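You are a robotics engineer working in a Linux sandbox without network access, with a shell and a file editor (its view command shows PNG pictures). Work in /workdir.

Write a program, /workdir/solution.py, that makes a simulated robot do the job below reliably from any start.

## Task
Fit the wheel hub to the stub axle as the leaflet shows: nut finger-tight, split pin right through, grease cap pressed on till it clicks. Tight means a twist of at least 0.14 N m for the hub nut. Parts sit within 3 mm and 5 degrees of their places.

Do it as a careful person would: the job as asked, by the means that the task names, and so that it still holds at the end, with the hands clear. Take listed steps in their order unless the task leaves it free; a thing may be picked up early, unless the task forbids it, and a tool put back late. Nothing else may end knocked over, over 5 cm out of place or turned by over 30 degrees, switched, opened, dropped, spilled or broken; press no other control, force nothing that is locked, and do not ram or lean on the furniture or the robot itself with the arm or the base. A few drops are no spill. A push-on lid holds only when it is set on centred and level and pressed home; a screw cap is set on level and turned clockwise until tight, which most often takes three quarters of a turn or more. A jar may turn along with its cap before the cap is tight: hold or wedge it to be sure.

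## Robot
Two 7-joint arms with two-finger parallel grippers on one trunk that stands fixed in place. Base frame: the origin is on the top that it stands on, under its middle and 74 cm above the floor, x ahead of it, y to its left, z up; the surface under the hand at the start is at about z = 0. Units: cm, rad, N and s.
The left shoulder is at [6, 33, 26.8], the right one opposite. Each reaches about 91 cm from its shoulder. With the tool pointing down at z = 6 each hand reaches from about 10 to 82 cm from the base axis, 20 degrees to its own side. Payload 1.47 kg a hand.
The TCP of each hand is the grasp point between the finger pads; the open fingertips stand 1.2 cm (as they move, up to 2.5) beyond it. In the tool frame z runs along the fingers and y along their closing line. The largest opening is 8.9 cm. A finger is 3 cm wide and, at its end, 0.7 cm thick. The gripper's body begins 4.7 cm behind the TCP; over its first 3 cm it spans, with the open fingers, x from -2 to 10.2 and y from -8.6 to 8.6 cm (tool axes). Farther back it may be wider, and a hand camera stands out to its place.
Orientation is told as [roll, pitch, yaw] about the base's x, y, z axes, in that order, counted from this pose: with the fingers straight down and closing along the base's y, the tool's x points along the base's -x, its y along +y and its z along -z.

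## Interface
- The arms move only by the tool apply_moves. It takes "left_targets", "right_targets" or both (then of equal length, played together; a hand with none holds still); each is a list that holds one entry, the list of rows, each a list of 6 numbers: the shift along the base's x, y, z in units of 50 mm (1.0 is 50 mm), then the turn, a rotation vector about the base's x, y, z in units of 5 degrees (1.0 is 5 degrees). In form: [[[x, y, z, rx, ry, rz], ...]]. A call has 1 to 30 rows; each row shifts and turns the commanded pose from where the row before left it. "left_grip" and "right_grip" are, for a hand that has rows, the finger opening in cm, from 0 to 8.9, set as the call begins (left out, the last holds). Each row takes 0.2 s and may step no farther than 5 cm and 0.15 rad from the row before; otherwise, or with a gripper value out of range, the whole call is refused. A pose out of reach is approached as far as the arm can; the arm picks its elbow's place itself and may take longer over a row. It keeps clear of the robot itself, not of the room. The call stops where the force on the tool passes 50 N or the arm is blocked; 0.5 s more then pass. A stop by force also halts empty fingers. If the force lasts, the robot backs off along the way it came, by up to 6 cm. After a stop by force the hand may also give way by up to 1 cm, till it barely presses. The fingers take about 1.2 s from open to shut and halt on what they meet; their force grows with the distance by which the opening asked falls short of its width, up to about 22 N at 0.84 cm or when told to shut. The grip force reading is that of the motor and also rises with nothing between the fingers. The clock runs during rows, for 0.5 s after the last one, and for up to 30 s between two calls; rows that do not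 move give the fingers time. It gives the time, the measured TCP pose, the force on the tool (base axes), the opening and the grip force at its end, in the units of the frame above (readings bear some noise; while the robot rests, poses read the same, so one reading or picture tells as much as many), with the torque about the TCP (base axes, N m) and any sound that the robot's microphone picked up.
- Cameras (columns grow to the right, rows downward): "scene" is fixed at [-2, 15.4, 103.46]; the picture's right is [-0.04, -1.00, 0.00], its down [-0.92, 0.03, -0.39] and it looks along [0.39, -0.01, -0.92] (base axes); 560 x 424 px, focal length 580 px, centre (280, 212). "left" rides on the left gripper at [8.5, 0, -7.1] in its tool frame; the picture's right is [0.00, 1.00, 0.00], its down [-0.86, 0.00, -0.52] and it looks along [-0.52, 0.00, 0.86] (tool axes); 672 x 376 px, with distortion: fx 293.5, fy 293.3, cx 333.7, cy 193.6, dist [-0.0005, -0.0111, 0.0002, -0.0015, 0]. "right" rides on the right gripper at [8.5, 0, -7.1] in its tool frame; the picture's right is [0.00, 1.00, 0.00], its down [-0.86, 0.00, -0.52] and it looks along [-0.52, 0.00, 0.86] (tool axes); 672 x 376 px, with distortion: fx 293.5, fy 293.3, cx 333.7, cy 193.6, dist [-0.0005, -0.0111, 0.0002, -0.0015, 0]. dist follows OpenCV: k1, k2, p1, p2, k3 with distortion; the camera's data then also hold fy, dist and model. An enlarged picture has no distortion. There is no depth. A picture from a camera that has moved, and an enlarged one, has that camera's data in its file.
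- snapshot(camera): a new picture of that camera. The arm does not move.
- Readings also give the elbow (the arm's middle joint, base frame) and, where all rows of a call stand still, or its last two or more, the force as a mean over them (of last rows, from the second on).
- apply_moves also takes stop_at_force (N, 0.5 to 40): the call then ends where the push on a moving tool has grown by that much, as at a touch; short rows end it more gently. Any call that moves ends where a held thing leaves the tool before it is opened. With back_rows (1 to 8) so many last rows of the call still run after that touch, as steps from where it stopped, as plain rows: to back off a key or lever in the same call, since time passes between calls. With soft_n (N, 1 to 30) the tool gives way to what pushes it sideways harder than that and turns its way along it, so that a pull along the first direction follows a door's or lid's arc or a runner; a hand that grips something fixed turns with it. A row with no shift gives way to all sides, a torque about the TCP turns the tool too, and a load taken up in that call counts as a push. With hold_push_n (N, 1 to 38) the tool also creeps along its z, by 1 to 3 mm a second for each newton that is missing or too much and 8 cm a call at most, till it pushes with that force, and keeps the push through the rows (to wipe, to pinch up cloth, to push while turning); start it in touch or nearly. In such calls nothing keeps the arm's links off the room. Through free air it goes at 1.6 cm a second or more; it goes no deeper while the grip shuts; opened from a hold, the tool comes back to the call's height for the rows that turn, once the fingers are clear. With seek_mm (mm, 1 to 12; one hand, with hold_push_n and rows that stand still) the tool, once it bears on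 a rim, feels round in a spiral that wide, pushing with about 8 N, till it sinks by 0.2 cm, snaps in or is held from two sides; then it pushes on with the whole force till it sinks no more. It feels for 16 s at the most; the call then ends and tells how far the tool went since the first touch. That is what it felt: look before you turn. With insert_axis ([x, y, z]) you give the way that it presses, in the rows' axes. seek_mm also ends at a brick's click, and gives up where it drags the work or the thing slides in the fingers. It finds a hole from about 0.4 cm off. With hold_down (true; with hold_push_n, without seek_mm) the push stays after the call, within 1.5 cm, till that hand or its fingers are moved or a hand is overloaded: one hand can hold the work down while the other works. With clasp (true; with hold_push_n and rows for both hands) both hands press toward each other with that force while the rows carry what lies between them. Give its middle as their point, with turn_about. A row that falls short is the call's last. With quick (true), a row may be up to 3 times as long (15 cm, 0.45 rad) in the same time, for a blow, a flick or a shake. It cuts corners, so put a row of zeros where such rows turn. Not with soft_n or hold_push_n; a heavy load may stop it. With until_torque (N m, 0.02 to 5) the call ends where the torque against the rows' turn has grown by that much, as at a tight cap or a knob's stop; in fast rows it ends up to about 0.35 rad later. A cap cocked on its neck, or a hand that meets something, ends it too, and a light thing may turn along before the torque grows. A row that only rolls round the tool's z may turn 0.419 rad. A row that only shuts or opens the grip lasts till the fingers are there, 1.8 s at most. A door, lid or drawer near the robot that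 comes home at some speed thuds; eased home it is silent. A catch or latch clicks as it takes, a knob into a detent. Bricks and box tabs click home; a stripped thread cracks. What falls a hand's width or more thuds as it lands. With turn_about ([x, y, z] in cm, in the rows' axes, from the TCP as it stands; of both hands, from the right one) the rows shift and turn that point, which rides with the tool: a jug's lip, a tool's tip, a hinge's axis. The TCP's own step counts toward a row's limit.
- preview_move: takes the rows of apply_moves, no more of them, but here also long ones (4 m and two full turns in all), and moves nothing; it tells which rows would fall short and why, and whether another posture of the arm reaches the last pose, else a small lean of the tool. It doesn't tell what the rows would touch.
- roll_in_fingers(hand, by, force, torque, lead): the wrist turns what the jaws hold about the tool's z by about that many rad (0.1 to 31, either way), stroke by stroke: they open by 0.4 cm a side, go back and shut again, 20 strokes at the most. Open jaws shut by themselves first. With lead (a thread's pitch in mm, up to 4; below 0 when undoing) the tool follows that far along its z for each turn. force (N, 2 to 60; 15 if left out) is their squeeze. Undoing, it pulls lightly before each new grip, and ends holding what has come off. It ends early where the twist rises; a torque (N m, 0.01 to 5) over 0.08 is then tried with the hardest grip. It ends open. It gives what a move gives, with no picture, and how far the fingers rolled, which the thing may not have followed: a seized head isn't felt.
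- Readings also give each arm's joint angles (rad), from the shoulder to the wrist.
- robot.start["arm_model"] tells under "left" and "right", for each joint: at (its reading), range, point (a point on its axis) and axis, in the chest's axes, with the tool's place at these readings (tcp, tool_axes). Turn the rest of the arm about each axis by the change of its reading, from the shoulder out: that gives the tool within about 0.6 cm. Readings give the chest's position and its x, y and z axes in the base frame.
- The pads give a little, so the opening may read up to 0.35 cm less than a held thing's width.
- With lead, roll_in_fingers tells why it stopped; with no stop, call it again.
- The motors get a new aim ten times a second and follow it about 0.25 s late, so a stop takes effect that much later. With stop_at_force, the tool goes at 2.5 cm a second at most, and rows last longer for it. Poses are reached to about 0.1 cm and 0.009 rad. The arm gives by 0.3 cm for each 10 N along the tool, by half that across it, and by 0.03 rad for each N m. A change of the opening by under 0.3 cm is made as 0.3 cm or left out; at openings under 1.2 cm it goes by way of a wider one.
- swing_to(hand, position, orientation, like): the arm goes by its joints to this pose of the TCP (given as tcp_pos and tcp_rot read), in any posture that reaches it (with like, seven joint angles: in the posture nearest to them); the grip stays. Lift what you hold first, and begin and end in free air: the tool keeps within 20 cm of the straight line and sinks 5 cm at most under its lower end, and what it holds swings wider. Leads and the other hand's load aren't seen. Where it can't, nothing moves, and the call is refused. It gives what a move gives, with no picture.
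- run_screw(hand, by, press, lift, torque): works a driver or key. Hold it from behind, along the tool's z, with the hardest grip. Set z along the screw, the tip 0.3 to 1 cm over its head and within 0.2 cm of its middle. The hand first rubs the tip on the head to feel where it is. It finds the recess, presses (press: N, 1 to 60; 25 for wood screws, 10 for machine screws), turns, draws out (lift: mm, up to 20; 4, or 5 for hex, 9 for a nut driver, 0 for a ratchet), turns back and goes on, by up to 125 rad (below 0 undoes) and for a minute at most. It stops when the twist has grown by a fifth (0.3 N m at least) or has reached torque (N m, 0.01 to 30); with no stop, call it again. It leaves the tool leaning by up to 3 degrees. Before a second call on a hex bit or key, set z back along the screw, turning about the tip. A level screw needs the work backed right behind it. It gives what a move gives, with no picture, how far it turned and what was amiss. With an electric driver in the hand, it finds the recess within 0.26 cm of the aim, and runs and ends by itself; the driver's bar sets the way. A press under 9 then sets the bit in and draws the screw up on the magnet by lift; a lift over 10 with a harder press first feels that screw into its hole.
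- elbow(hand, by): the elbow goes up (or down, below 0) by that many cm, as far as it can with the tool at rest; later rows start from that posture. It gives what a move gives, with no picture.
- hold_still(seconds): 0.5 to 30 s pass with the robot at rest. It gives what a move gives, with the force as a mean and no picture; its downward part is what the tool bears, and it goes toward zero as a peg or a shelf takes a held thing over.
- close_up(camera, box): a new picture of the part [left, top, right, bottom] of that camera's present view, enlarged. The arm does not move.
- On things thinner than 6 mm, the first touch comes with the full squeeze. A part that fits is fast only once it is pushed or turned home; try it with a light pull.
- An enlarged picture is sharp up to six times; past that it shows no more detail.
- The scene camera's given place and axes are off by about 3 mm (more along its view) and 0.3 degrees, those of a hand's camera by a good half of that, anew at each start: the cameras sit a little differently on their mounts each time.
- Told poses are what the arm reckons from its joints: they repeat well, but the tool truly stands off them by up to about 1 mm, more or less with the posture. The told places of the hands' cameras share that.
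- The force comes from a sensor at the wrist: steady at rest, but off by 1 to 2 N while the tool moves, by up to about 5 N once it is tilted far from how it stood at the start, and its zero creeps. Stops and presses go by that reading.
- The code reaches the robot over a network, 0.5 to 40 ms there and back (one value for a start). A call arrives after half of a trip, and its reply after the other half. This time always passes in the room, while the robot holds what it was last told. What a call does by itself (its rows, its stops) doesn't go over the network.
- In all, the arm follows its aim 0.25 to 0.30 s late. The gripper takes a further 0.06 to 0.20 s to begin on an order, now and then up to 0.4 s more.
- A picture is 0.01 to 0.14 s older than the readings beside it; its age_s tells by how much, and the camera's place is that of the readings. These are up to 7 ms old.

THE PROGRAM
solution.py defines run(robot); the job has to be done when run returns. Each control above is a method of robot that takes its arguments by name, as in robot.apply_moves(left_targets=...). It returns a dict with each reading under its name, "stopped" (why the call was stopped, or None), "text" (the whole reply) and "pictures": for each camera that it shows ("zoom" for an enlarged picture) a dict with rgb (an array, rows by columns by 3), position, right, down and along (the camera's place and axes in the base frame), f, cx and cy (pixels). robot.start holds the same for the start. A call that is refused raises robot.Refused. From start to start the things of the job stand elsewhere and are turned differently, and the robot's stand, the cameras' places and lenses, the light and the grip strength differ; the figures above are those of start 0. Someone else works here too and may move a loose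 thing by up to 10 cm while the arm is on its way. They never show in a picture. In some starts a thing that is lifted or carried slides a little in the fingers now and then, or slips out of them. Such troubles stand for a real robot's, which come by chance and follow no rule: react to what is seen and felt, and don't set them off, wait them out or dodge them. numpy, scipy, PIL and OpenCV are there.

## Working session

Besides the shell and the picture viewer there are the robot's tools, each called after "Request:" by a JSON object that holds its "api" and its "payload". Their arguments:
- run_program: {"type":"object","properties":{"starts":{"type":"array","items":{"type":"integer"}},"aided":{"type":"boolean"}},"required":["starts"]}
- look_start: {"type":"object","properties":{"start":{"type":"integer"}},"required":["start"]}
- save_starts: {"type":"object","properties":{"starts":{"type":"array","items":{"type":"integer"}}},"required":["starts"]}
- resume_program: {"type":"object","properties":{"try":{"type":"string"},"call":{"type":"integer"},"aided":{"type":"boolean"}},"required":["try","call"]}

Start 0 reads:
time_s: 0.0
left_tcp_pos: [39.57, 48.24, 36.63]
left_tcp_rot: [0.0, 0.0, 0.002]
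left_ft_force: [0.0, 0.0, 0.0]
left_moment: [0.0, 0.0, 0.0]
left_opening: 8.88
left_finger_force: 0.0
left_joint angles: [-1.026, -0.415, 0.463, 2.0, 0.182, 1.518, 2.536]
left_elbow: [4.09, 25.3, 55.5]
right_tcp_pos: [38.79, 5.28, 36.39]
right_tcp_rot: [0.0, 0.0, 0.0]
right_ft_force: [0.0, 0.0, 0.0]
right_moment: [0.0, 0.0, 0.0]
right_opening: 8.88
right_finger_force: 0.1
right_joint angles: [0.787, 0.101, 0.082, 1.532, -0.009, 1.51, -2.274]
right_elbow: [11.39, -26.89, 55.41]
chest position: [0.0, -0.0, 26.8]
chest axes: [[1.0, 0.0, 0.0], [0.0, 1.0, 0.0], [0.0, 0.0, 1.0]]
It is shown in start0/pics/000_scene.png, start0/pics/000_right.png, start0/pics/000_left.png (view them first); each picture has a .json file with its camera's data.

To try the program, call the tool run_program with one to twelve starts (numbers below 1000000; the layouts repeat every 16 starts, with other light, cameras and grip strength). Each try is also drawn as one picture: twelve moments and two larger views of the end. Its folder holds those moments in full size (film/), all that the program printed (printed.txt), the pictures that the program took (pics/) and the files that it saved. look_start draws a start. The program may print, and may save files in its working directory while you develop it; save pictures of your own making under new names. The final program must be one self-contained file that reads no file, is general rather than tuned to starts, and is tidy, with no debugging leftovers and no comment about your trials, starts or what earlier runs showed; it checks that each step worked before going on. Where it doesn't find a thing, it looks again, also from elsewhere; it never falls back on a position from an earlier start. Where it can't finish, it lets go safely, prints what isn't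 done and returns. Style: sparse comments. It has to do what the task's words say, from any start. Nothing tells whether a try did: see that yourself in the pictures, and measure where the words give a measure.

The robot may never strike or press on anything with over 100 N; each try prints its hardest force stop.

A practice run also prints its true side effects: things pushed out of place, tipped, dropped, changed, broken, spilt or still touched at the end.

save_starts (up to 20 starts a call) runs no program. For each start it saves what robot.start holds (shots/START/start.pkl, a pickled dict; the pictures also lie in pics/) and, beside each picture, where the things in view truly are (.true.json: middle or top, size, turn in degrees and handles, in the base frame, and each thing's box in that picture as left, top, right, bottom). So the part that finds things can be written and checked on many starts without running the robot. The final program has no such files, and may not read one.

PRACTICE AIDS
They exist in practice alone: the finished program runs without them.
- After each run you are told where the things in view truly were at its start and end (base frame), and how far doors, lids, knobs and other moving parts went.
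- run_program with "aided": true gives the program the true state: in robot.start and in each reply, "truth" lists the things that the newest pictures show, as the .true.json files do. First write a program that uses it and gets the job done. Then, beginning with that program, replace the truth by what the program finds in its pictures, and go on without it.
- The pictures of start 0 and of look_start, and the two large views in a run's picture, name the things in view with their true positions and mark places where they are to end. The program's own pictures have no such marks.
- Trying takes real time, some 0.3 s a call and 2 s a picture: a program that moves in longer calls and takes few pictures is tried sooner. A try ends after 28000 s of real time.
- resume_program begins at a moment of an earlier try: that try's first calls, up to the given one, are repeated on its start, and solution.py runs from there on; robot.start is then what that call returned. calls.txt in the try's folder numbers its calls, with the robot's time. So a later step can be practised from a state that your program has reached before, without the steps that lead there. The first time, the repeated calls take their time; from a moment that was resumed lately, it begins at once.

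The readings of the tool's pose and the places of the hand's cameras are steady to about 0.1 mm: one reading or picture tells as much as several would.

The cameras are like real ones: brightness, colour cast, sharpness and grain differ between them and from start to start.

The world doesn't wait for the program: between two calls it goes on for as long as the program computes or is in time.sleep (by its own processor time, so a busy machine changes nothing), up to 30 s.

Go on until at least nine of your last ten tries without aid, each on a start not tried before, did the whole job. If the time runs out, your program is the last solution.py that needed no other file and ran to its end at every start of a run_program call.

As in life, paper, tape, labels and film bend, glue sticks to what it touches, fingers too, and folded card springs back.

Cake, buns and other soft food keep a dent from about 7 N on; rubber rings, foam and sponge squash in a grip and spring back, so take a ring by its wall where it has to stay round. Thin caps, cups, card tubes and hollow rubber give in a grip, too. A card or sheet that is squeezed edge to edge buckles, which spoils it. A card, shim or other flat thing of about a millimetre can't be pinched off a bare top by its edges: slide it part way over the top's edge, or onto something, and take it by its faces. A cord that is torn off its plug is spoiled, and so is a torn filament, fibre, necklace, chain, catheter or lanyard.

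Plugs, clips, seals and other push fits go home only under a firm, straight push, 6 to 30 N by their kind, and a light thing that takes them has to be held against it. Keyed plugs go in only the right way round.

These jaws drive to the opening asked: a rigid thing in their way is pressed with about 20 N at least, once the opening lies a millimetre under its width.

```bash
cd /workdir; ls -laR . | head -50; for f in start0/pics/*.json; do echo $f; cat $f; echo; done
```

```text
.:
total 16
drwxr-xr-x  4 agent agent 4096 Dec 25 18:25 .
drwxr-xr-x 22 root  root  4096 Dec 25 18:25 ..
drwxr-xr-x  2 agent agent 4096 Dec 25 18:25 pics
drwxr-xr-x  3 agent agent 4096 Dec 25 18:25 start0

./pics:
total 8
drwxr-xr-x 2 agent agent 4096 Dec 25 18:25 .
drwxr-xr-x 4 agent agent 4096 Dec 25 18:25 ..

./start0:
total 12
drwxr-xr-x 3 agent agent 4096 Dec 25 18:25 .
drwxr-xr-x 4 agent agent 4096 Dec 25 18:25 ..
drwxr-xr-x 2 agent agent 4096 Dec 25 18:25 pics

./start0/pics:
total 1116
drwxr-xr-x 2 agent agent   4096 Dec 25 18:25 .
drwxr-xr-x 3 agent agent   4096 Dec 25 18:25 ..
-rw-r--r-- 1 agent agent    271 Jan  1  1970 000_left.json
-rw-r--r-- 1 agent agent 378625 Jan  1  1970 000_left.png
-rw-r--r-- 1 agent agent    273 Jan  1  1970 000_right.json
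-rw-r--r-- 1 agent agent 404385 Jan  1  1970 000_right.png
-rw-r--r-- 1 agent agent    195 Jan  1  1970 000_scene.json
-rw-r--r-- 1 agent agent 333839 Jan  1  1970 000_scene.png
start0/pics/000_left.json
{"position": [31.1, 48.2, 43.68], "right": [-0.0013, 1.0, -0.0007], "down": [0.8557, 0.0015, 0.5174], "along": [0.5174, 0.0001, -0.8557], "f": 293.5, "cx": 333.7, "cy": 193.6, "fy": 293.3, "dist": [-0.0005, -0.0111, 0.0002, -0.0015, 0], "model": "radial", "age_s": 0.039}
start0/pics/000_right.json
{"position": [30.31, 5.43, 43.54], "right": [-0.0004, 1.0, -0.0006], "down": [0.8561, 0.0006, 0.5169], "along": [0.5169, -0.0002, -0.8561], "f": 293.5, "cx": 333.7, "cy": 193.6, "fy": 293.3, "dist": [-0.0005, -0.0111, 0.0002, -0.0015, 0], "model": "radial", "age_s": 0.029}
start0/pics/000_scene.json
{"position": [-2.0, 15.4, 103.46], "right": [-0.0351, -0.9994, 0.0], "down": [-0.9187, 0.0323, -0.3935], "along": [0.3933, -0.0138, -0.9193], "f": 579.9, "cx": 280.0, "cy": 212.0, "age_s": 0.066}
```

View /workdir/start0/pics/000_scene.png

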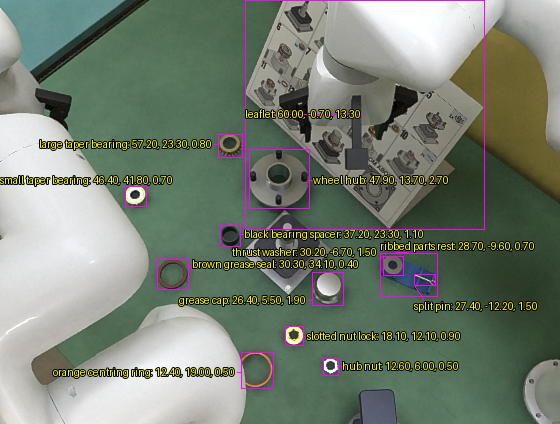

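View /workdir/start0/pics/000_right.png

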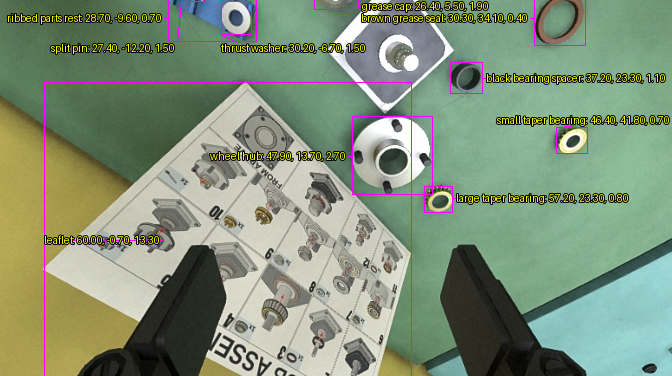

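View /workdir/start0/pics/000_left.png

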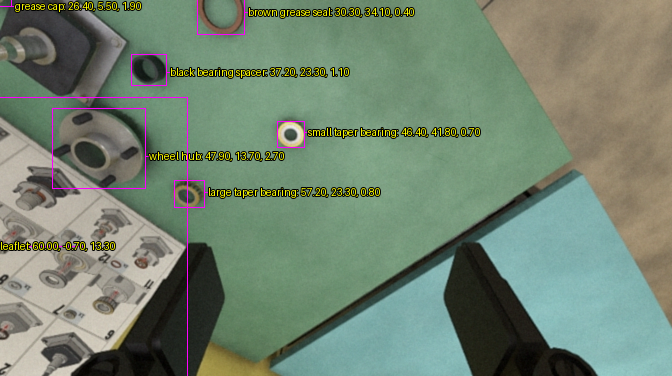

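Request:
{"api": "save_starts", "payload": {"starts": [0,1,2,3,4,5,6,7,8,9,10,11,12,13,14,15]}}

```text
shots/0: start.pkl, pics/000_scene.true.json, pics/000_right.true.json, pics/000_left.true.json
shots/1: start.pkl, pics/000_scene.true.json, pics/000_right.true.json, pics/000_left.true.json
shots/2: start.pkl, pics/000_scene.true.json, pics/000_right.true.json, pics/000_left.true.json
shots/3: start.pkl, pics/000_scene.true.json, pics/000_right.true.json, pics/000_left.true.json
shots/4: start.pkl, pics/000_scene.true.json, pics/000_right.true.json, pics/000_left.true.json
shots/5: start.pkl, pics/000_scene.true.json, pics/000_right.true.json, pics/000_left.true.json
shots/6: start.pkl, pics/000_scene.true.json, pics/000_right.true.json, pics/000_left.true.json
shots/7: start.pkl, pics/000_scene.true.json, pics/000_right.true.json, pics/000_left.true.json
shots/8: start.pkl, pics/000_scene.true.json, pics/000_right.true.json, pics/000_left.true.json
shots/9: start.pkl, pics/000_scene.true.json, pics/000_right.true.json, pics/000_left.true.json
shots/10: start.pkl, pics/000_scene.true.json, pics/000_right.true.json, pics/000_left.true.json
shots/11: start.pkl, pics/000_scene.true.json, pics/000_right.true.json, pics/000_left.true.json
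shots/12: start.pkl, pics/000_scene.true.json, pics/000_right.true.json, pics/000_left.true.json
shots/13: start.pkl, pics/000_scene.true.json, pics/000_right.true.json, pics/000_left.true.json
shots/14: start.pkl, pics/000_scene.true.json, pics/000_right.true.json, pics/000_left.true.json
shots/15: start.pkl, pics/000_scene.true.json, pics/000_right.true.json, pics/000_left.true.json
```

```bash
cd /workdir; nproc; free -g; python3 -c "import sys,numpy,scipy,cv2,PIL;print(sys.version,numpy.__version__,scipy.__version__,cv2.__version__,PIL.__version__)"; pip list 2>/dev/null
```

```text
2
               total        used        free      shared  buff/cache   available
Mem:               3           0           3           0           0           3
Swap:              0           0           0
3.13.15 (main, Aug  5 2026, 12:25:43) [GCC 15.3.0] 2.3.5 1.16.1 4.12.0 12.3.0
```

```bash
cd /workdir; ls shots/0 shots/0/pics; cat shots/0/pics/000_scene.true.json; echo; python3 -c "
import pickle
d=pickle.load(open('shots/0/start.pkl','rb'))
for k,v in d.items():
    if k=='pictures':
        for c,p in v.items(): print(c,{a:(b if a!='rgb' else b.shape) for a,b in p.items()})
    else: print(k,':',v)
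"
```

```text
shots/0:
pics
start.pkl

shots/0/pics:
000_left.json
000_left.png
000_left.true.json
000_right.json
000_right.png
000_right.true.json
000_scene.json
000_scene.png
000_scene.true.json
{"time_s": 0.0, "things": [{"name": "brown grease seal", "centre": [30.3, 34.1, 0.4], "size": [5.6, 5.6, 0.7], "yaw": -131.0, "tilt": 0, "foot_top_z": [0.0, 0.7], "box": [157, 259, 188, 289]}, {"name": "large taper bearing", "centre": [57.2, 23.3, 0.8], "size": [4.9, 4.9, 1.5], "yaw": 108.0, "tilt": 0, "foot_top_z": [0.0, 1.5], "box": [218, 134, 242, 157]}, {"name": "black bearing spacer", "centre": [37.2, 23.3, 1.1], "size": [3.4, 3.4, 2.3], "yaw": 34.0, "tilt": 0, "foot_top_z": [0.0, 2.3], "box": [220, 225, 240, 246]}, {"name": "wheel hub", "centre": [47.9, 13.7, 2.7], "size": [11.6, 11.6, 5.4], "yaw": 133.0, "tilt": 0, "foot_top_z": [0.0, 5.4], "box": [249, 149, 309, 208]}, {"name": "small taper bearing", "centre": [46.4, 41.8, 0.7], "size": [4.1, 4.1, 1.4], "yaw": -117.0, "tilt": 0, "foot_top_z": [0.0, 1.4], "box": [125, 186, 146, 206]}, {"name": "thrust washer", "centre": [30.2, -6.7, 1.5], "size": [3.6, 3.6, 0.5], "yaw": -117.0, "tilt": 0, "foot_top_z": [1.3, 1.8], "box": [383, 256, 403, 275]}, {"name": "slotted nut lock", "centre": [18.1, 12.1, 0.9], "size": [3.3, 3.3, 1.7], "yaw": 91.0, "tilt": 0, "foot_top_z": [0.0, 1.7], "box": [285, 326, 303, 345]}, {"name": "split pin", "centre": [27.4, -12.2, 1.5], "size": [4.1, 1.0, 0.3], "yaw": -117.0, "tilt": 0, "foot_top_z": [1.3, 1.6], "box": [414, 274, 435, 285]}, {"name": "orange centring ring", "centre": [12.4, 19.0, 0.5], "size": [5.9, 5.9, 1.0], "yaw": -136.0, "tilt": 0, "foot_top_z": [0.0, 1.0], "box": [241, 352, 273, 388]}, {"name": "hub nut", "centre": [12.6, 6.0, 0.5], "size": [2.4, 2.8, 1.0], "yaw": -91.0, "tilt": 0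, "foot_top_z": [0.0, 1.0], "box": [323, 358, 338, 375]}, {"name": "grease cap", "centre": [26.4, 5.5, 1.9], "size": [5.6, 5.6, 3.9], "yaw": -73.0, "tilt": 0, "foot_top_z": [0.0, 3.9], "box": [312, 272, 343, 305]}, {"name": "leaflet", "centre": [60.0, -0.7, 13.3], "size": [42.0, 19.3, 26.5], "yaw": -140.0, "tilt": 0, "foot_top_z": [0.0, 26.5], "box": [245, 0, 484, 229]}, {"name": "ribbed parts rest", "centre": [28.7, -9.6, 0.7], "size": [9.6, 4.4, 1.3], "yaw": -117.0, "tilt": 0, "foot_top_z": [0.0, 1.3], "box": [380, 253, 437, 296]}]}
stopped : None
text : time_s: 0.0
left_tcp_pos: [39.57, 48.24, 36.63]
left_tcp_rot: [0.0, 0.0, 0.002]
left_ft_force: [0.0, 0.0, 0.0]
left_moment: [0.0, 0.0, 0.0]
left_opening: 8.88
left_finger_force: 0.0
left_joint angles: [-1.026, -0.415, 0.463, 2.0, 0.182, 1.518, 2.536]
left_elbow: [4.09, 25.3, 55.5]
right_tcp_pos: [38.79, 5.28, 36.39]
right_tcp_rot: [0.0, 0.0, 0.0]
right_ft_force: [0.0, 0.0, 0.0]
right_moment: [0.0, 0.0, 0.0]
right_opening: 8.88
right_finger_force: 0.1
right_joint angles: [0.787, 0.101, 0.082, 1.532, -0.009, 1.51, -2.274]
right_elbow: [11.39, -26.89, 55.41]
chest position: [0.0, -0.0, 26.8]
chest axes: [[1.0, 0.0, 0.0], [0.0, 1.0, 0.0], [0.0, 0.0, 1.0]]
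time_s : 0.0
left_tcp_pos : [39.57, 48.24, 36.63]
left_tcp_rot : [0.0, 0.0, 0.002]
left_ft_force : [0.0, 0.0, 0.0]
left_moment : [0.0, 0.0, 0.0]
left_opening : 8.88
left_finger_force : 0.0
left_joint angles : [-1.026, -0.415, 0.463, 2.0, 0.182, 1.518, 2.536]
left_elbow : [4.09, 25.3, 55.5]
right_tcp_pos : [38.79, 5.28, 36.39]
right_tcp_rot : [0.0, 0.0, 0.0]
right_ft_force : [0.0, 0.0, 0.0]
right_moment : [0.0, 0.0, 0.0]
right_opening : 8.88
right_finger_force : 0.1
right_joint angles : [0.787, 0.101, 0.082, 1.532, -0.009, 1.51, -2.274]
right_elbow : [11.39, -26.89, 55.41]
chest position : [0.0, -0.0, 26.8]
chest axes : [[1.0, 0.0, 0.0], [0.0, 1.0, 0.0], [0.0, 0.0, 1.0]]
scene {'position': array([ -2.  ,  15.4 , 103.46]), 'right': array([-0.0351, -0.9994,  0.    ]), 'down': array([-0.9187,  0.0323, -0.3935]), 'along': array([ 0.3933, -0.0138, -0.9193]), 'f': 579.9, 'cx': 280.0, 'cy': 212.0, 'age_s': 0.066, 'rgb': (424, 560, 3)}
right {'position': array([30.31,  5.43, 43.54]), 'right': array([-4.e-04,  1.e+00, -6.e-04]), 'down': array([8.561e-01, 6.000e-04, 5.169e-01]), 'along': array([ 5.169e-01, -2.000e-04, -8.561e-01]), 'f': 293.5, 'cx': 333.7, 'cy': 193.6, 'fy': 293.3, 'dist': array([-0.0005, -0.0111,  0.0002, -0.0015,  0.    ]), 'model': 'radial', 'age_s': 0.029, 'rgb': (376, 672, 3)}
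left {'position': array([31.1 , 48.2 , 43.68]), 'right': array([-1.3e-03,  1.0e+00, -7.0e-04]), 'down': array([0.8557, 0.0015, 0.5174]), 'along': array([ 5.174e-01,  1.000e-04, -8.557e-01]), 'f': 293.5, 'cx': 333.7, 'cy': 193.6, 'fy': 293.3, 'dist': array([-0.0005, -0.0111,  0.0002, -0.0015,  0.    ]), 'model': 'radial', 'age_s': 0.039, 'rgb': (376, 672, 3)}
arm_model : {'left': {'at': [-1.02556, -0.41591, 0.46286, 2.00032, 0.18221, 1.51844, 2.53596], 'range': [[-3.05433, 3.05433], [-2.02458, 2.05949], [-3.05433, 3.05433], [-0.05236, 3.15905], [-3.05433, 3.05433], [-1.65806, 3.10669], [-3.05433, 3.05433]], 'point': [[6.0, 33.0, 0.0], [6.0, 33.0, 0.0], [-0.14, 22.88, 26.81], [4.09, 25.34, 28.7], [33.32, 43.92, 34.53], [33.32, 43.92, 34.53], [39.56, 48.25, 24.83]], 'axis': [[0.0, 0.0, -1.0], [-0.855, 0.5187, 0.0], [0.2096, 0.3454, -0.9147], [-0.5531, 0.8133, 0.1804], [-0.8204, -0.5695, 0.0522], [-0.5703, 0.8215, -0.0005], [-0.0004, 0.0004, 1.0]], 'slides': [False, False, False, False, False, False, False], 'tcp': [39.57, 48.24, 9.85], 'tool_axes': [[-1.0, -0.0012, -0.0004], [-0.0012, 1.0, -0.0004], [0.0004, -0.0004, -1.0]]}, 'right': {'at': [0.78679, 0.10053, 0.08151, 1.5317, -0.0082, 1.51006, -2.27329], 'range': [[-3.05433, 3.05433], [-2.02458, 2.05949], [-3.05433, 3.05433], [-0.05236, 3.15905], [-3.05433, 3.05433], [-1.65806, 3.10669], [-3.05433, 3.05433]], 'point': [[6.0, -33.0, 0.0], [6.0, -33.0, 0.0], [8.08, -30.92, 29.16], [11.45, -26.93, 28.63], [33.89, -0.51, 34.28], [33.89, -0.51, 34.28], [38.8, 5.28, 24.57]], 'axis': [[0.0, 0.0, 1.0], [-0.7081, 0.7061, 0.0], [0.0709, 0.0711, 0.995], [-0.763, 0.6464, 0.0082], [0.6448, 0.7619, -0.061], [-0.7633, 0.646, -0.0001], [-0.0001, -0.0003, -1.0]], 'slides': [False, False, False, False, False, False, False], 'tcp': [38.79, 5.28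, 9.59], 'tool_axes': [[-1.0, -0.0002, 0.0001], [-0.0002, 1.0, -0.0003], [-0.0001, -0.0003, -1.0]]}}
```

```bash
cd /workdir; mkdir -p tmp; python3 -c "
from PIL import Image
for b in range(4):
    W=Image.new('RGB',(1120,848))
    for i in range(4):
        W.paste(Image.open(f'shots/{b*4+i}/pics/000_scene.png'),((i%2)*560,(i//2)*424))
    W.save(f'tmp/sc{b}.png')
"
```

```text
(no output)
```

View /workdir/tmp/sc0.png

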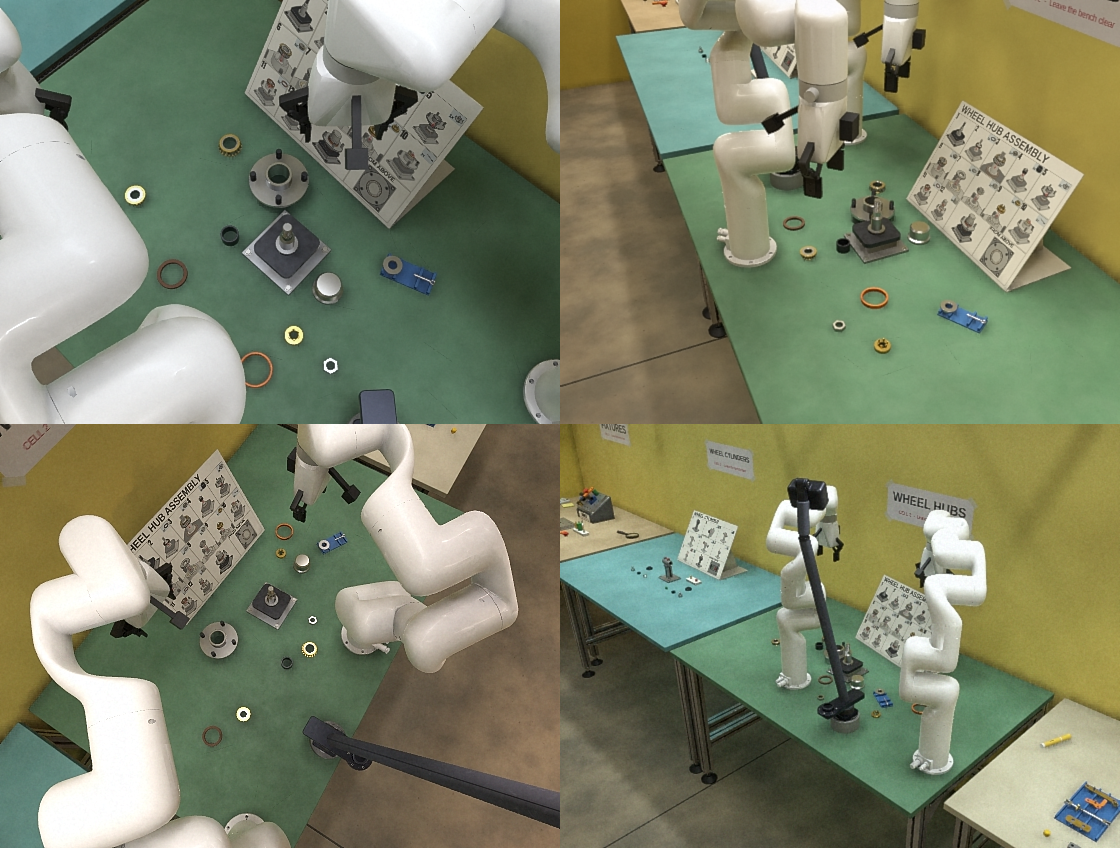

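View /workdir/tmp/sc1.png

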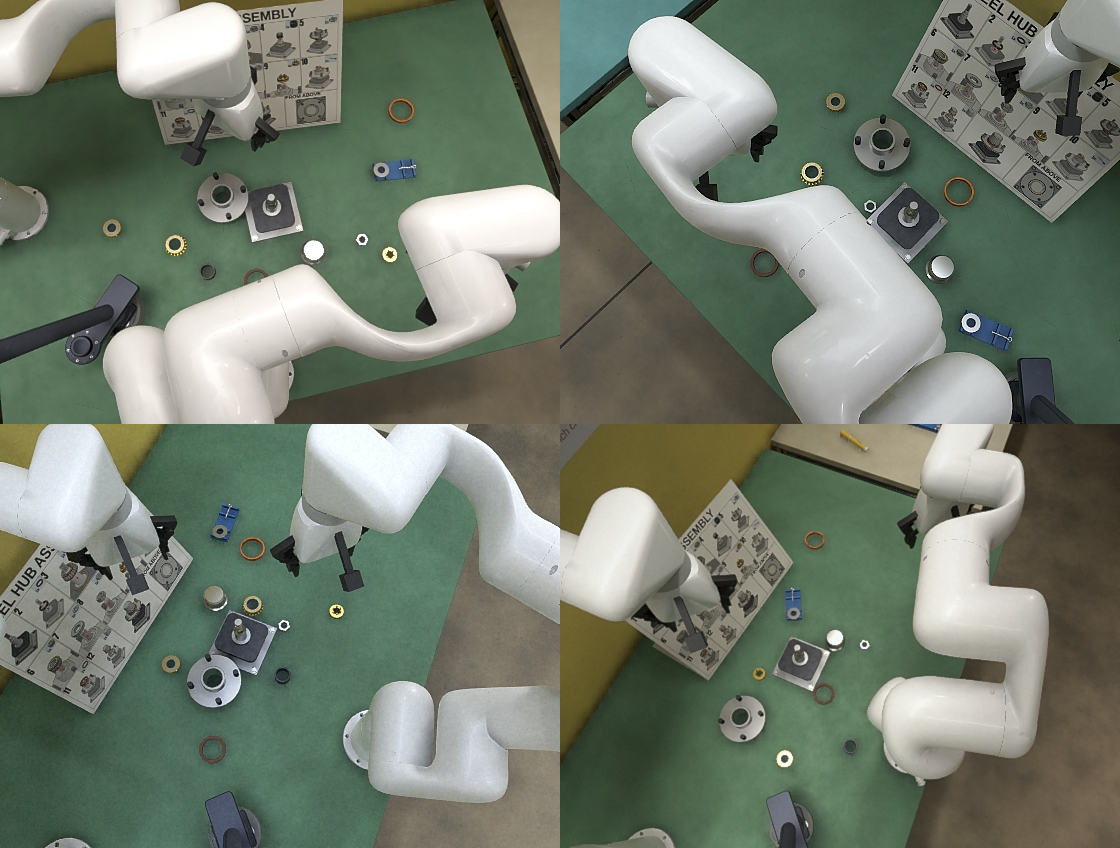

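View /workdir/tmp/sc2.png

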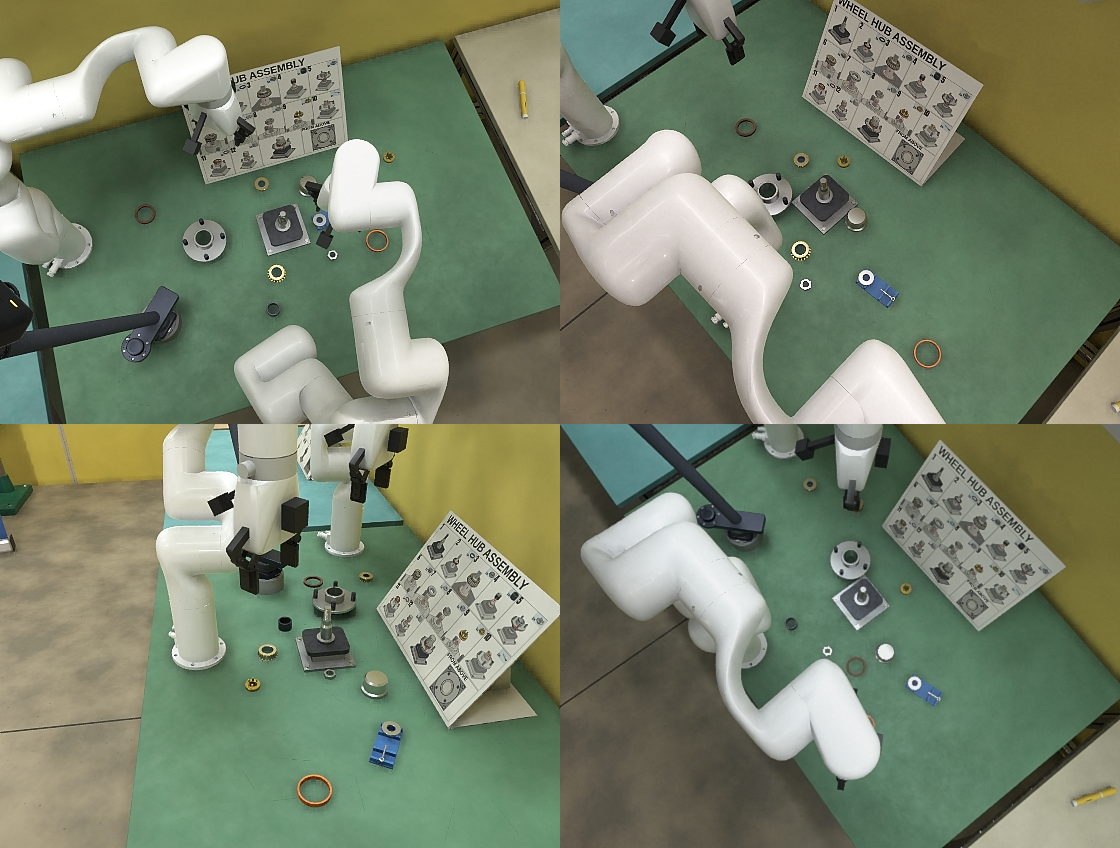

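View /workdir/tmp/sc3.png

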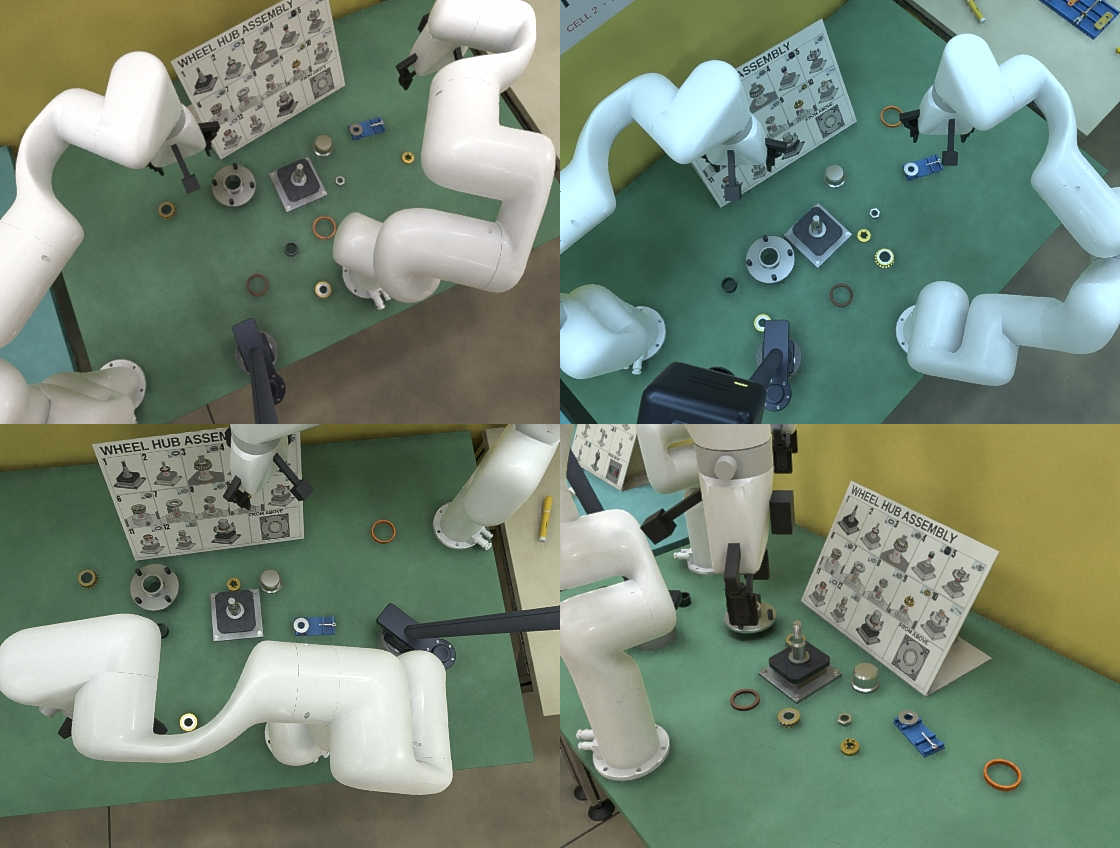

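```bash
cd /workdir; python3 -c "
import json,pickle
for s in range(16):
    T={}
    for c in ['scene','left','right']:
        for t in json.load(open(f'shots/{s}/pics/000_{c}.true.json'))['things']: T[t['name']]=t
    d=pickle.load(open(f'shots/{s}/start.pkl','rb'))
    print('==',s,d['left_tcp_pos'],d['right_tcp_pos'],d['chest position'],d['pictures']['scene']['position'])
    for n in sorted(T): t=T[n]; print('   ',n,t['centre'],t['size'],t['yaw'],t['tilt'])
"
```

```text
== 0 [39.57, 48.24, 36.63] [38.79, 5.28, 36.39] [0.0, -0.0, 26.8] [ -2.    15.4  103.46]
    black bearing spacer [37.2, 23.3, 1.1] [3.4, 3.4, 2.3] 34.0 0
    brown grease seal [30.3, 34.1, 0.4] [5.6, 5.6, 0.7] -131.0 0
    grease cap [26.4, 5.5, 1.9] [5.6, 5.6, 3.9] -73.0 0
    hub nut [12.6, 6.0, 0.5] [2.4, 2.8, 1.0] -91.0 0
    large taper bearing [57.2, 23.3, 0.8] [4.9, 4.9, 1.5] 108.0 0
    leaflet [60.0, -0.7, 13.3] [42.0, 19.3, 26.5] -140.0 0
    orange centring ring [12.4, 19.0, 0.5] [5.9, 5.9, 1.0] -136.0 0
    ribbed parts rest [28.7, -9.6, 0.7] [9.6, 4.4, 1.3] -117.0 0
    slotted nut lock [18.1, 12.1, 0.9] [3.3, 3.3, 1.7] 91.0 0
    small taper bearing [46.4, 41.8, 0.7] [4.1, 4.1, 1.4] -117.0 0
    split pin [27.4, -12.2, 1.5] [4.1, 1.0, 0.3] -117.0 0
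    thrust washer [30.2, -6.7, 1.5] [3.6, 3.6, 0.5] -117.0 0
    wheel hub [47.9, 13.7, 2.7] [11.6, 11.6, 5.4] 133.0 0
== 1 [31.87, -3.22, 36.56] [33.26, -50.61, 36.65] [0.01, 0.01, 26.8] [  67.46 -129.27   86.85]
    black bearing spacer [26.6, -24.0, 1.1] [3.4, 3.4, 2.3] -148.0 0
    brown grease seal [10.9, -18.9, 0.4] [5.6, 5.6, 0.7] 91.0 0
    grease cap [42.5, -13.0, 1.9] [5.6, 5.6, 3.9] -44.0 0
    hub nut [35.3, -49.0, 0.5] [2.4, 2.8, 1.0] 42.0 0
    large taper bearing [25.4, 5.6, 0.8] [4.9, 4.9, 1.5] 139.0 0
    leaflet [56.7, -4.3, 13.3] [42.0, 19.3, 26.5] -43.0 0
    orange centring ring [39.3, -38.3, 0.5] [5.9, 5.9, 1.0] -68.0 0
    slotted nut lock [45.3, -50.9, 0.9] [3.3, 3.3, 1.7] 125.0 0
    small taper bearing [19.6, -29.3, 0.7] [4.1, 4.1, 1.4] 65.0 0
    split pin [61.2, -37.5, 1.5] [4.1, 1.0, 0.3] -13.0 0
    thrust washer [55.1, -36.1, 1.5] [3.6, 3.6, 0.5] -13.0 0
    wheel hub [28.7, -8.5, 2.7] [11.6, 11.6, 5.4] -29.0 0
== 2 [46.31, -0.51, 37.3] [32.95, -42.14, 35.63] [-0.01, -0.01, 26.8] [ 10.12   8.82 106.4 ]
    black bearing spacer [21.1, -13.2, 1.1] [3.4, 3.4, 2.3] -130.0 0
    brown grease seal [28.4, 16.0, 0.4] [5.6, 5.6, 0.7] 12.0 0
    grease cap [34.0, -44.3, 1.9] [5.6, 5.6, 3.9] 136.0 0
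    hub nut [21.3, -29.2, 0.5] [2.4, 2.8, 1.0] 98.0 0
    large taper bearing [17.5, -20.6, 0.8] [4.9, 4.9, 1.5] -170.0 0
    leaflet [62.6, -29.1, 13.3] [42.0, 19.3, 26.5] -94.0 0
    orange centring ring [45.5, -52.2, 0.5] [5.9, 5.9, 1.0] -73.0 0
    ribbed parts rest [29.5, -57.0, 0.7] [9.6, 4.4, 1.3] -120.0 0
    slotted nut lock [42.2, -44.5, 0.9] [3.3, 3.3, 1.7] 127.0 0
    small taper bearing [24.1, 6.3, 0.7] [4.1, 4.1, 1.4] -98.0 0
    split pin [28.1, -59.5, 1.5] [4.1, 1.0, 0.3] -120.0 0
    thrust washer [31.2, -54.2, 1.5] [3.6, 3.6, 0.5] -120.0 0
    wheel hub [42.2, -8.3, 2.7] [11.6, 11.6, 5.4] 63.0 0
== 3 [41.74, 51.06, 37.04] [46.31, 0.38, 36.82] [0.01, -0.01, 26.79] [-115.73 -113.21  122.93]
    black bearing spacer [30.0, 44.7, 1.1] [3.4, 3.4, 2.3] 105.0 0
    brown grease seal [14.5, 24.8, 0.4] [5.6, 5.6, 0.7] -71.0 0
    grease cap [20.3, 13.5, 1.9] [5.6, 5.6, 3.9] -40.0 0
    hub nut [4.7, 17.2, 0.5] [2.4, 2.8, 1.0] -38.0 0
    large taper bearing [37.4, 47.8, 0.8] [4.9, 4.9, 1.5] 4.0 0
    leaflet [52.9, 17.7, 13.3] [42.0, 19.3, 26.5] -100.0 0
    orange centring ring [25.1, -12.9, 0.5] [5.9, 5.9, 1.0] 69.0 0
    ribbed parts rest [20.4, 0.5, 0.7] [9.6, 4.4, 1.3] -118.0 0
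    slotted nut lock [11.5, -4.0, 0.9] [3.3, 3.3, 1.7] -28.0 0
    small taper bearing [19.7, 61.1, 0.7] [4.1, 4.1, 1.4] -19.0 0
    thrust washer [22.0, 3.4, 1.5] [3.6, 3.6, 0.5] -118.0 0
    wheel hub [29.5, 33.2, 2.7] [11.6, 11.6, 5.4] -29.0 0
== 4 [38.38, -7.65, 36.46] [36.08, -46.37, 39.66] [-0.01, -0.01, 26.8] [ 14.2  -31.52 115.12]
    black bearing spacer [17.5, -10.9, 1.1] [3.4, 3.4, 2.3] -33.0 0
    brown grease seal [21.5, -21.1, 0.4] [5.6, 5.6, 0.7] -90.0 0
    grease cap [33.7, -28.4, 1.9] [5.6, 5.6, 3.9] -53.0 0
    hub nut [42.0, -36.3, 0.5] [2.4, 2.8, 1.0] -85.0 0
    large taper bearing [18.7, -1.3, 0.8] [4.9, 4.9, 1.5] -144.0 0
    leaflet [58.0, 4.6, 13.3] [42.0, 19.3, 26.5] -50.0 0
    orange centring ring [74.3, -28.6, 0.5] [5.9, 5.9, 1.0] 37.0 0
    slotted nut lock [42.3, -43.3, 0.9] [3.3, 3.3, 1.7] 137.0 0
    small taper bearing [14.2, 13.0, 0.7] [4.1, 4.1, 1.4] 156.0 0
    split pin [62.2, -36.7, 1.5] [4.1, 1.0, 0.3] -52.0 0
    thrust washer [58.4, -31.8, 1.5] [3.6, 3.6, 0.5] -52.0 0
    wheel hub [33.2, -4.7, 2.7] [11.6, 11.6, 5.4] 96.0 0
== 5 [36.6, 49.73, 34.4] [46.2, 2.6, 32.66] [0.0, 0.01, 26.81] [  7.27  32.55 109.89]
    black bearing spacer [26.4, 36.0, 1.1] [3.4, 3.4, 2.3] -104.0 0
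    brown grease seal [26.1, 48.0, 0.4] [5.6, 5.6, 0.7] 19.0 0
    grease cap [24.3, 13.6, 1.9] [5.6, 5.6, 3.9] -123.0 0
    hub nut [37.2, 26.9, 0.5] [2.4, 2.8, 1.0] -26.0 0
    large taper bearing [44.4, 38.7, 0.8] [4.9, 4.9, 1.5] 136.0 0
    leaflet [54.7, -0.3, 13.3] [42.0, 19.3, 26.5] -132.0 0
    orange centring ring [40.1, 8.9, 0.5] [5.9, 5.9, 1.0] 174.0 0
    small taper bearing [60.0, 33.7, 0.7] [4.1, 4.1, 1.4] 122.0 0
    split pin [11.4, 2.8, 1.5] [4.1, 1.0, 0.3] -114.0 0
    thrust washer [13.9, 8.5, 1.5] [3.6, 3.6, 0.5] -114.0 0
    wheel hub [49.8, 24.3, 2.7] [11.6, 11.6, 5.4] 132.0 0
== 6 [46.24, -2.45, 32.28] [34.46, -30.95, 33.28] [0.01, 0.0, 26.81] [  0.85  -9.3  104.54]
    black bearing spacer [25.9, -20.8, 1.1] [3.4, 3.4, 2.3] 67.0 0
    brown grease seal [17.1, -1.2, 0.4] [5.6, 5.6, 0.7] 71.0 0
    grease cap [48.8, -13.5, 1.9] [5.6, 5.6, 3.9] -60.0 0
    hub nut [36.7, -25.7, 0.5] [2.4, 2.8, 1.0] -160.0 0
    large taper bearing [44.1, -20.9, 0.8] [4.9, 4.9, 1.5] -22.0 0
    leaflet [54.7, 10.0, 13.3] [42.0, 19.3, 26.5] -50.0 0
    orange centring ring [58.0, -26.3, 0.5] [5.9, 5.9, 1.0] -162.0 0
    ribbed parts rest [67.4, -22.7, 0.7] [9.6, 4.4, 1.3] -39.0 0
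    slotted nut lock [35.4, -38.2, 0.9] [3.3, 3.3, 1.7] 5.0 0
    small taper bearing [37.8, 0.9, 0.7] [4.1, 4.1, 1.4] 130.0 0
    split pin [69.6, -24.6, 1.5] [4.1, 1.0, 0.3] -39.0 0
    thrust washer [64.8, -20.6, 1.5] [3.6, 3.6, 0.5] -39.0 0
    wheel hub [30.1, -6.7, 2.7] [11.6, 11.6, 5.4] -142.0 0
== 7 [39.17, -0.64, 40.38] [42.71, -49.74, 33.76] [-0.0, 0.01, 26.8] [  2.84 -12.12 105.56]
    black bearing spacer [11.5, -19.3, 1.1] [3.4, 3.4, 2.3] -115.0 0
    brown grease seal [26.7, -18.1, 0.4] [5.6, 5.6, 0.7] 151.0 0
    grease cap [39.2, -26.3, 1.9] [5.6, 5.6, 3.9] 57.0 0
    hub nut [35.2, -33.4, 0.5] [2.4, 2.8, 1.0] 145.0 0
    leaflet [62.0, -1.6, 13.3] [42.0, 19.3, 26.5] -52.0 0
    orange centring ring [72.2, -32.8, 0.5] [5.9, 5.9, 1.0] 132.0 0
    slotted nut lock [38.1, -4.1, 0.9] [3.3, 3.3, 1.7] 54.0 0
    small taper bearing [14.9, -3.3, 0.7] [4.1, 4.1, 1.4] 116.0 0
    split pin [56.9, -20.2, 1.5] [4.1, 1.0, 0.3] -17.0 0
    thrust washer [50.9, -18.5, 1.5] [3.6, 3.6, 0.5] -17.0 0
    wheel hub [27.9, 3.3, 2.7] [11.6, 11.6, 5.4] 34.0 0
== 8 [39.18, 0.84, 39.72] [35.14, -30.14, 36.13] [-0.0, 0.0, 26.79] [ -6.22 -37.61 150.52]
    black bearing spacer [16.3, -23.6, 1.1] [3.4, 3.4, 2.3] 88.0 0
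    brown grease seal [23.2, 19.7, 0.4] [5.6, 5.6, 0.7] -66.0 0
    grease cap [50.9, -16.2, 1.9] [5.6, 5.6, 3.9] 118.0 0
    hub nut [36.5, -30.7, 0.5] [2.4, 2.8, 1.0] -22.0 0
    large taper bearing [25.2, -19.8, 0.8] [4.9, 4.9, 1.5] 165.0 0
    leaflet [60.0, 1.4, 13.3] [42.0, 19.3, 26.5] -45.0 0
    orange centring ring [45.6, -39.5, 0.5] [5.9, 5.9, 1.0] 99.0 0
    ribbed parts rest [46.0, -25.3, 0.7] [9.6, 4.4, 1.3] -36.0 0
    slotted nut lock [69.7, -32.2, 0.9] [3.3, 3.3, 1.7] 18.0 0
    small taper bearing [45.5, -4.4, 0.7] [4.1, 4.1, 1.4] -126.0 0
    split pin [48.3, -27.0, 1.5] [4.1, 1.0, 0.3] -36.0 0
    thrust washer [43.4, -23.3, 1.5] [3.6, 3.6, 0.5] -36.0 0
    wheel hub [23.7, 0.9, 2.7] [11.6, 11.6, 5.4] 83.0 0
== 9 [31.78, -4.11, 41.07] [6.86, -73.05, 33.57] [0.0, 0.0, 26.8] [  4.25 -64.97 108.42]
    brown grease seal [34.9, 4.3, 0.4] [5.6, 5.6, 0.7] 55.0 0
    grease cap [37.3, -35.9, 1.9] [5.6, 5.6, 3.9] -126.0 0
    hub nut [17.5, -39.2, 0.5] [2.4, 2.8, 1.0] -50.0 0
    large taper bearing [22.2, -32.1, 0.8] [4.9, 4.9, 1.5] -173.0 0
    orange centring ring [26.4, -69.3, 0.5] [5.9, 5.9, 1.0] -119.0 0
    slotted nut lock [46.7, -21.7, 0.9] [3.3, 3.3, 1.7] 75.0 0
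    small taper bearing [38.8, -13.9, 0.7] [4.1, 4.1, 1.4] 120.0 0
    split pin [29.4, -54.1, 1.5] [4.1, 1.0, 0.3] -83.0 0
    thrust washer [28.6, -48.0, 1.5] [3.6, 3.6, 0.5] -83.0 0
    wheel hub [25.9, -16.5, 2.7] [11.6, 11.6, 5.4] -117.0 0
== 10 [31.61, -5.29, 36.89] [34.37, -41.5, 35.66] [-0.02, -0.02, 26.8] [ 73.56 -91.52  71.74]
    black bearing spacer [16.3, -13.0, 1.1] [3.4, 3.4, 2.3] -49.0 0
    brown grease seal [9.9, 9.3, 0.4] [5.6, 5.6, 0.7] 87.0 0
    grease cap [44.9, -19.7, 1.9] [5.6, 5.6, 3.9] 90.0 0
    hub nut [34.9, -21.6, 0.5] [2.4, 2.8, 1.0] 110.0 0
    large taper bearing [19.2, -23.9, 0.8] [4.9, 4.9, 1.5] -95.0 0
    leaflet [52.8, 0.4, 13.3] [42.0, 19.3, 26.5] -43.0 0
    orange centring ring [48.6, -48.4, 0.5] [5.9, 5.9, 1.0] 129.0 0
    ribbed parts rest [54.0, -31.9, 0.7] [9.6, 4.4, 1.3] -75.0 0
    slotted nut lock [23.4, -34.4, 0.9] [3.3, 3.3, 1.7] 36.0 0
    small taper bearing [21.1, 19.9, 0.7] [4.1, 4.1, 1.4] -66.0 0
    split pin [54.7, -34.7, 1.5] [4.1, 1.0, 0.3] -75.0 0
    thrust washer [53.2, -28.7, 1.5] [3.6, 3.6, 0.5] -75.0 0
    wheel hub [21.5, 1.5, 2.7] [11.6, 11.6, 5.4] 74.0 0
== 11 [31.88, -3.25, 41.25] [37.18, -51.49, 34.46] [-0.0, -0.0, 26.81] [ 35.48 -47.47 112.26]
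    black bearing spacer [18.0, -24.8, 1.1] [3.4, 3.4, 2.3] -19.0 0
    brown grease seal [38.0, -34.2, 0.4] [5.6, 5.6, 0.7] -36.0 0
    grease cap [45.4, -29.3, 1.9] [5.6, 5.6, 3.9] 14.0 0
    hub nut [29.4, -31.0, 0.5] [2.4, 2.8, 1.0] -9.0 0
    large taper bearing [31.3, 14.5, 0.8] [4.9, 4.9, 1.5] 39.0 0
    leaflet [61.9, 1.9, 13.3] [42.0, 19.3, 26.5] -42.0 0
    orange centring ring [42.1, -49.8, 0.5] [5.9, 5.9, 1.0] -176.0 0
    ribbed parts rest [57.5, -38.0, 0.7] [9.6, 4.4, 1.3] -25.0 0
    slotted nut lock [49.2, -9.7, 0.9] [3.3, 3.3, 1.7] -99.0 0
    small taper bearing [16.5, 18.8, 0.7] [4.1, 4.1, 1.4] 46.0 0
    split pin [60.1, -39.2, 1.5] [4.1, 1.0, 0.3] -25.0 0
    thrust washer [54.5, -36.6, 1.5] [3.6, 3.6, 0.5] -25.0 0
    wheel hub [32.1, -4.1, 2.7] [11.6, 11.6, 5.4] -68.0 0
== 12 [39.06, -2.9, 32.92] [36.81, -55.65, 31.52] [-0.01, -0.02, 26.8] [  1.26  -6.36 109.75]
    black bearing spacer [19.4, -17.9, 1.1] [3.4, 3.4, 2.3] -1.0 0
    brown grease seal [14.7, -6.4, 0.4] [5.6, 5.6, 0.7] -11.0 0
    grease cap [42.0, -37.8, 1.9] [5.6, 5.6, 3.9] 174.0 0
    hub nut [31.1, -37.7, 0.5] [2.4, 2.8, 1.0] 123.0 0
    large taper bearing [42.5, 7.7, 0.8] [4.9, 4.9, 1.5] -37.0 0
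    leaflet [63.1, -29.9, 13.3] [42.0, 19.3, 26.5] -81.0 0
    orange centring ring [21.1, -28.2, 0.5] [5.9, 5.9, 1.0] -53.0 0
    ribbed parts rest [42.2, -51.5, 0.7] [9.6, 4.4, 1.3] -98.0 0
    slotted nut lock [29.6, -57.7, 0.9] [3.3, 3.3, 1.7] -114.0 0
    small taper bearing [6.8, -20.9, 0.7] [4.1, 4.1, 1.4] 69.0 0
    split pin [41.8, -54.4, 1.5] [4.1, 1.0, 0.3] -98.0 0
    thrust washer [42.6, -48.3, 1.5] [3.6, 3.6, 0.5] -98.0 0
    wheel hub [40.9, -11.0, 2.7] [11.6, 11.6, 5.4] -163.0 0
== 13 [31.77, 4.06, 39.12] [40.58, -33.71, 32.95] [0.0, 0.01, 26.8] [-12.97 -13.28 137.31]
    black bearing spacer [17.2, 12.5, 1.1] [3.4, 3.4, 2.3] -51.0 0
    brown grease seal [14.7, -14.1, 0.4] [5.6, 5.6, 0.7] -85.0 0
    grease cap [44.9, -12.7, 1.9] [5.6, 5.6, 3.9] 86.0 0
    hub nut [35.1, -22.6, 0.5] [2.4, 2.8, 1.0] -109.0 0
    large taper bearing [23.7, -24.7, 0.8] [4.9, 4.9, 1.5] 64.0 0
    leaflet [56.9, 4.1, 13.3] [42.0, 19.3, 26.5] -55.0 0
    orange centring ring [62.2, -28.0, 0.5] [5.9, 5.9, 1.0] 29.0 0
    ribbed parts rest [47.6, -35.3, 0.7] [9.6, 4.4, 1.3] -72.0 0
    slotted nut lock [29.4, -19.8, 0.9] [3.3, 3.3, 1.7] 3.0 0
    small taper bearing [8.2, 4.2, 0.7] [4.1, 4.1, 1.4] 36.0 0
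    split pin [48.5, -38.0, 1.5] [4.1, 1.0, 0.3] -72.0 0
    thrust washer [46.6, -32.1, 1.5] [3.6, 3.6, 0.5] -72.0 0
    wheel hub [23.0, 2.7, 2.7] [11.6, 11.6, 5.4] 59.0 0
== 14 [30.27, 45.17, 41.72] [39.04, 2.82, 33.65] [-0.02, -0.01, 26.81] [  7.87  35.08 115.2 ]
    black bearing spacer [45.2, 34.3, 1.1] [3.4, 3.4, 2.3] -121.0 0
    brown grease seal [21.5, 26.3, 0.4] [5.6, 5.6, 0.7] -40.0 0
    grease cap [32.8, 8.3, 1.9] [5.6, 5.6, 3.9] -87.0 0
    large taper bearing [67.8, 35.9, 0.8] [4.9, 4.9, 1.5] 151.0 0
    leaflet [55.0, 3.2, 13.3] [42.0, 19.3, 26.5] -133.0 0
    orange centring ring [19.5, -19.7, 0.5] [5.9, 5.9, 1.0] 62.0 0
    ribbed parts rest [17.7, 10.0, 0.7] [9.6, 4.4, 1.3] -139.0 0
    slotted nut lock [39.4, 14.4, 0.9] [3.3, 3.3, 1.7] -54.0 0
    small taper bearing [25.9, 46.2, 0.7] [4.1, 4.1, 1.4] 32.0 0
    thrust washer [20.2, 12.2, 1.5] [3.6, 3.6, 0.5] -139.0 0
    wheel hub [53.0, 27.4, 2.7] [11.6, 11.6, 5.4] 133.0 0
== 15 [31.87, -3.03, 41.47] [31.79, -42.92, 39.28] [-0.01, -0.01, 26.81] [ 43.89 -99.15  74.82]
    black bearing spacer [3.4, 13.4, 1.1] [3.4, 3.4, 2.3] -46.0 0
    brown grease seal [23.4, -19.8, 0.4] [5.6, 5.6, 0.7] 163.0 0
    grease cap [46.3, -14.5, 1.9] [5.6, 5.6, 3.9] 61.0 0
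    hub nut [42.4, -24.8, 0.5] [2.4, 2.8, 1.0] 58.0 0
    large taper bearing [31.5, -1.8, 0.8] [4.9, 4.9, 1.5] 69.0 0
    leaflet [51.9, 4.3, 13.3] [42.0, 19.3, 26.5] -51.0 0
    orange centring ring [68.6, -36.8, 0.5] [5.9, 5.9, 1.0] -178.0 0
    slotted nut lock [43.5, -31.4, 0.9] [3.3, 3.3, 1.7] 25.0 0
    small taper bearing [32.3, -24.9, 0.7] [4.1, 4.1, 1.4] -74.0 0
    split pin [57.1, -30.3, 1.5] [4.1, 1.0, 0.3] -59.0 0
    thrust washer [53.9, -25.0, 1.5] [3.6, 3.6, 0.5] -59.0 0
    wheel hub [20.8, 4.6, 2.7] [11.6, 11.6, 5.4] -60.0 0
```

```bash
cd /workdir; cat > solution.py <<'EOF'
import numpy as np, pickle
from PIL import Image
def run(robot):
    print(robot.start.keys())
    r=robot.apply_moves(right_targets=[[[0,-1,0,0,0,0]]*8])
    print(r['text']); print(r.keys(), r['pictures'].keys())
    for i,b in enumerate([[90,0,310,140],[95,20,195,85],[160,15,250,80],[215,10,305,75],[100,55,190,110],[160,50,250,105],[215,45,305,100],[110,90,200,140],[160,85,250,135],[215,75,305,130]]):
        r=robot.close_up(camera='scene',box=b)
        p=r['pictures']['zoom']
        print(b,{k:(v if k!='rgb' else v.shape) for k,v in p.items()})
        Image.fromarray(p['rgb']).save(f'z{i}.png')
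    print(r['text'])
EOF
```

```text
(no output)
```

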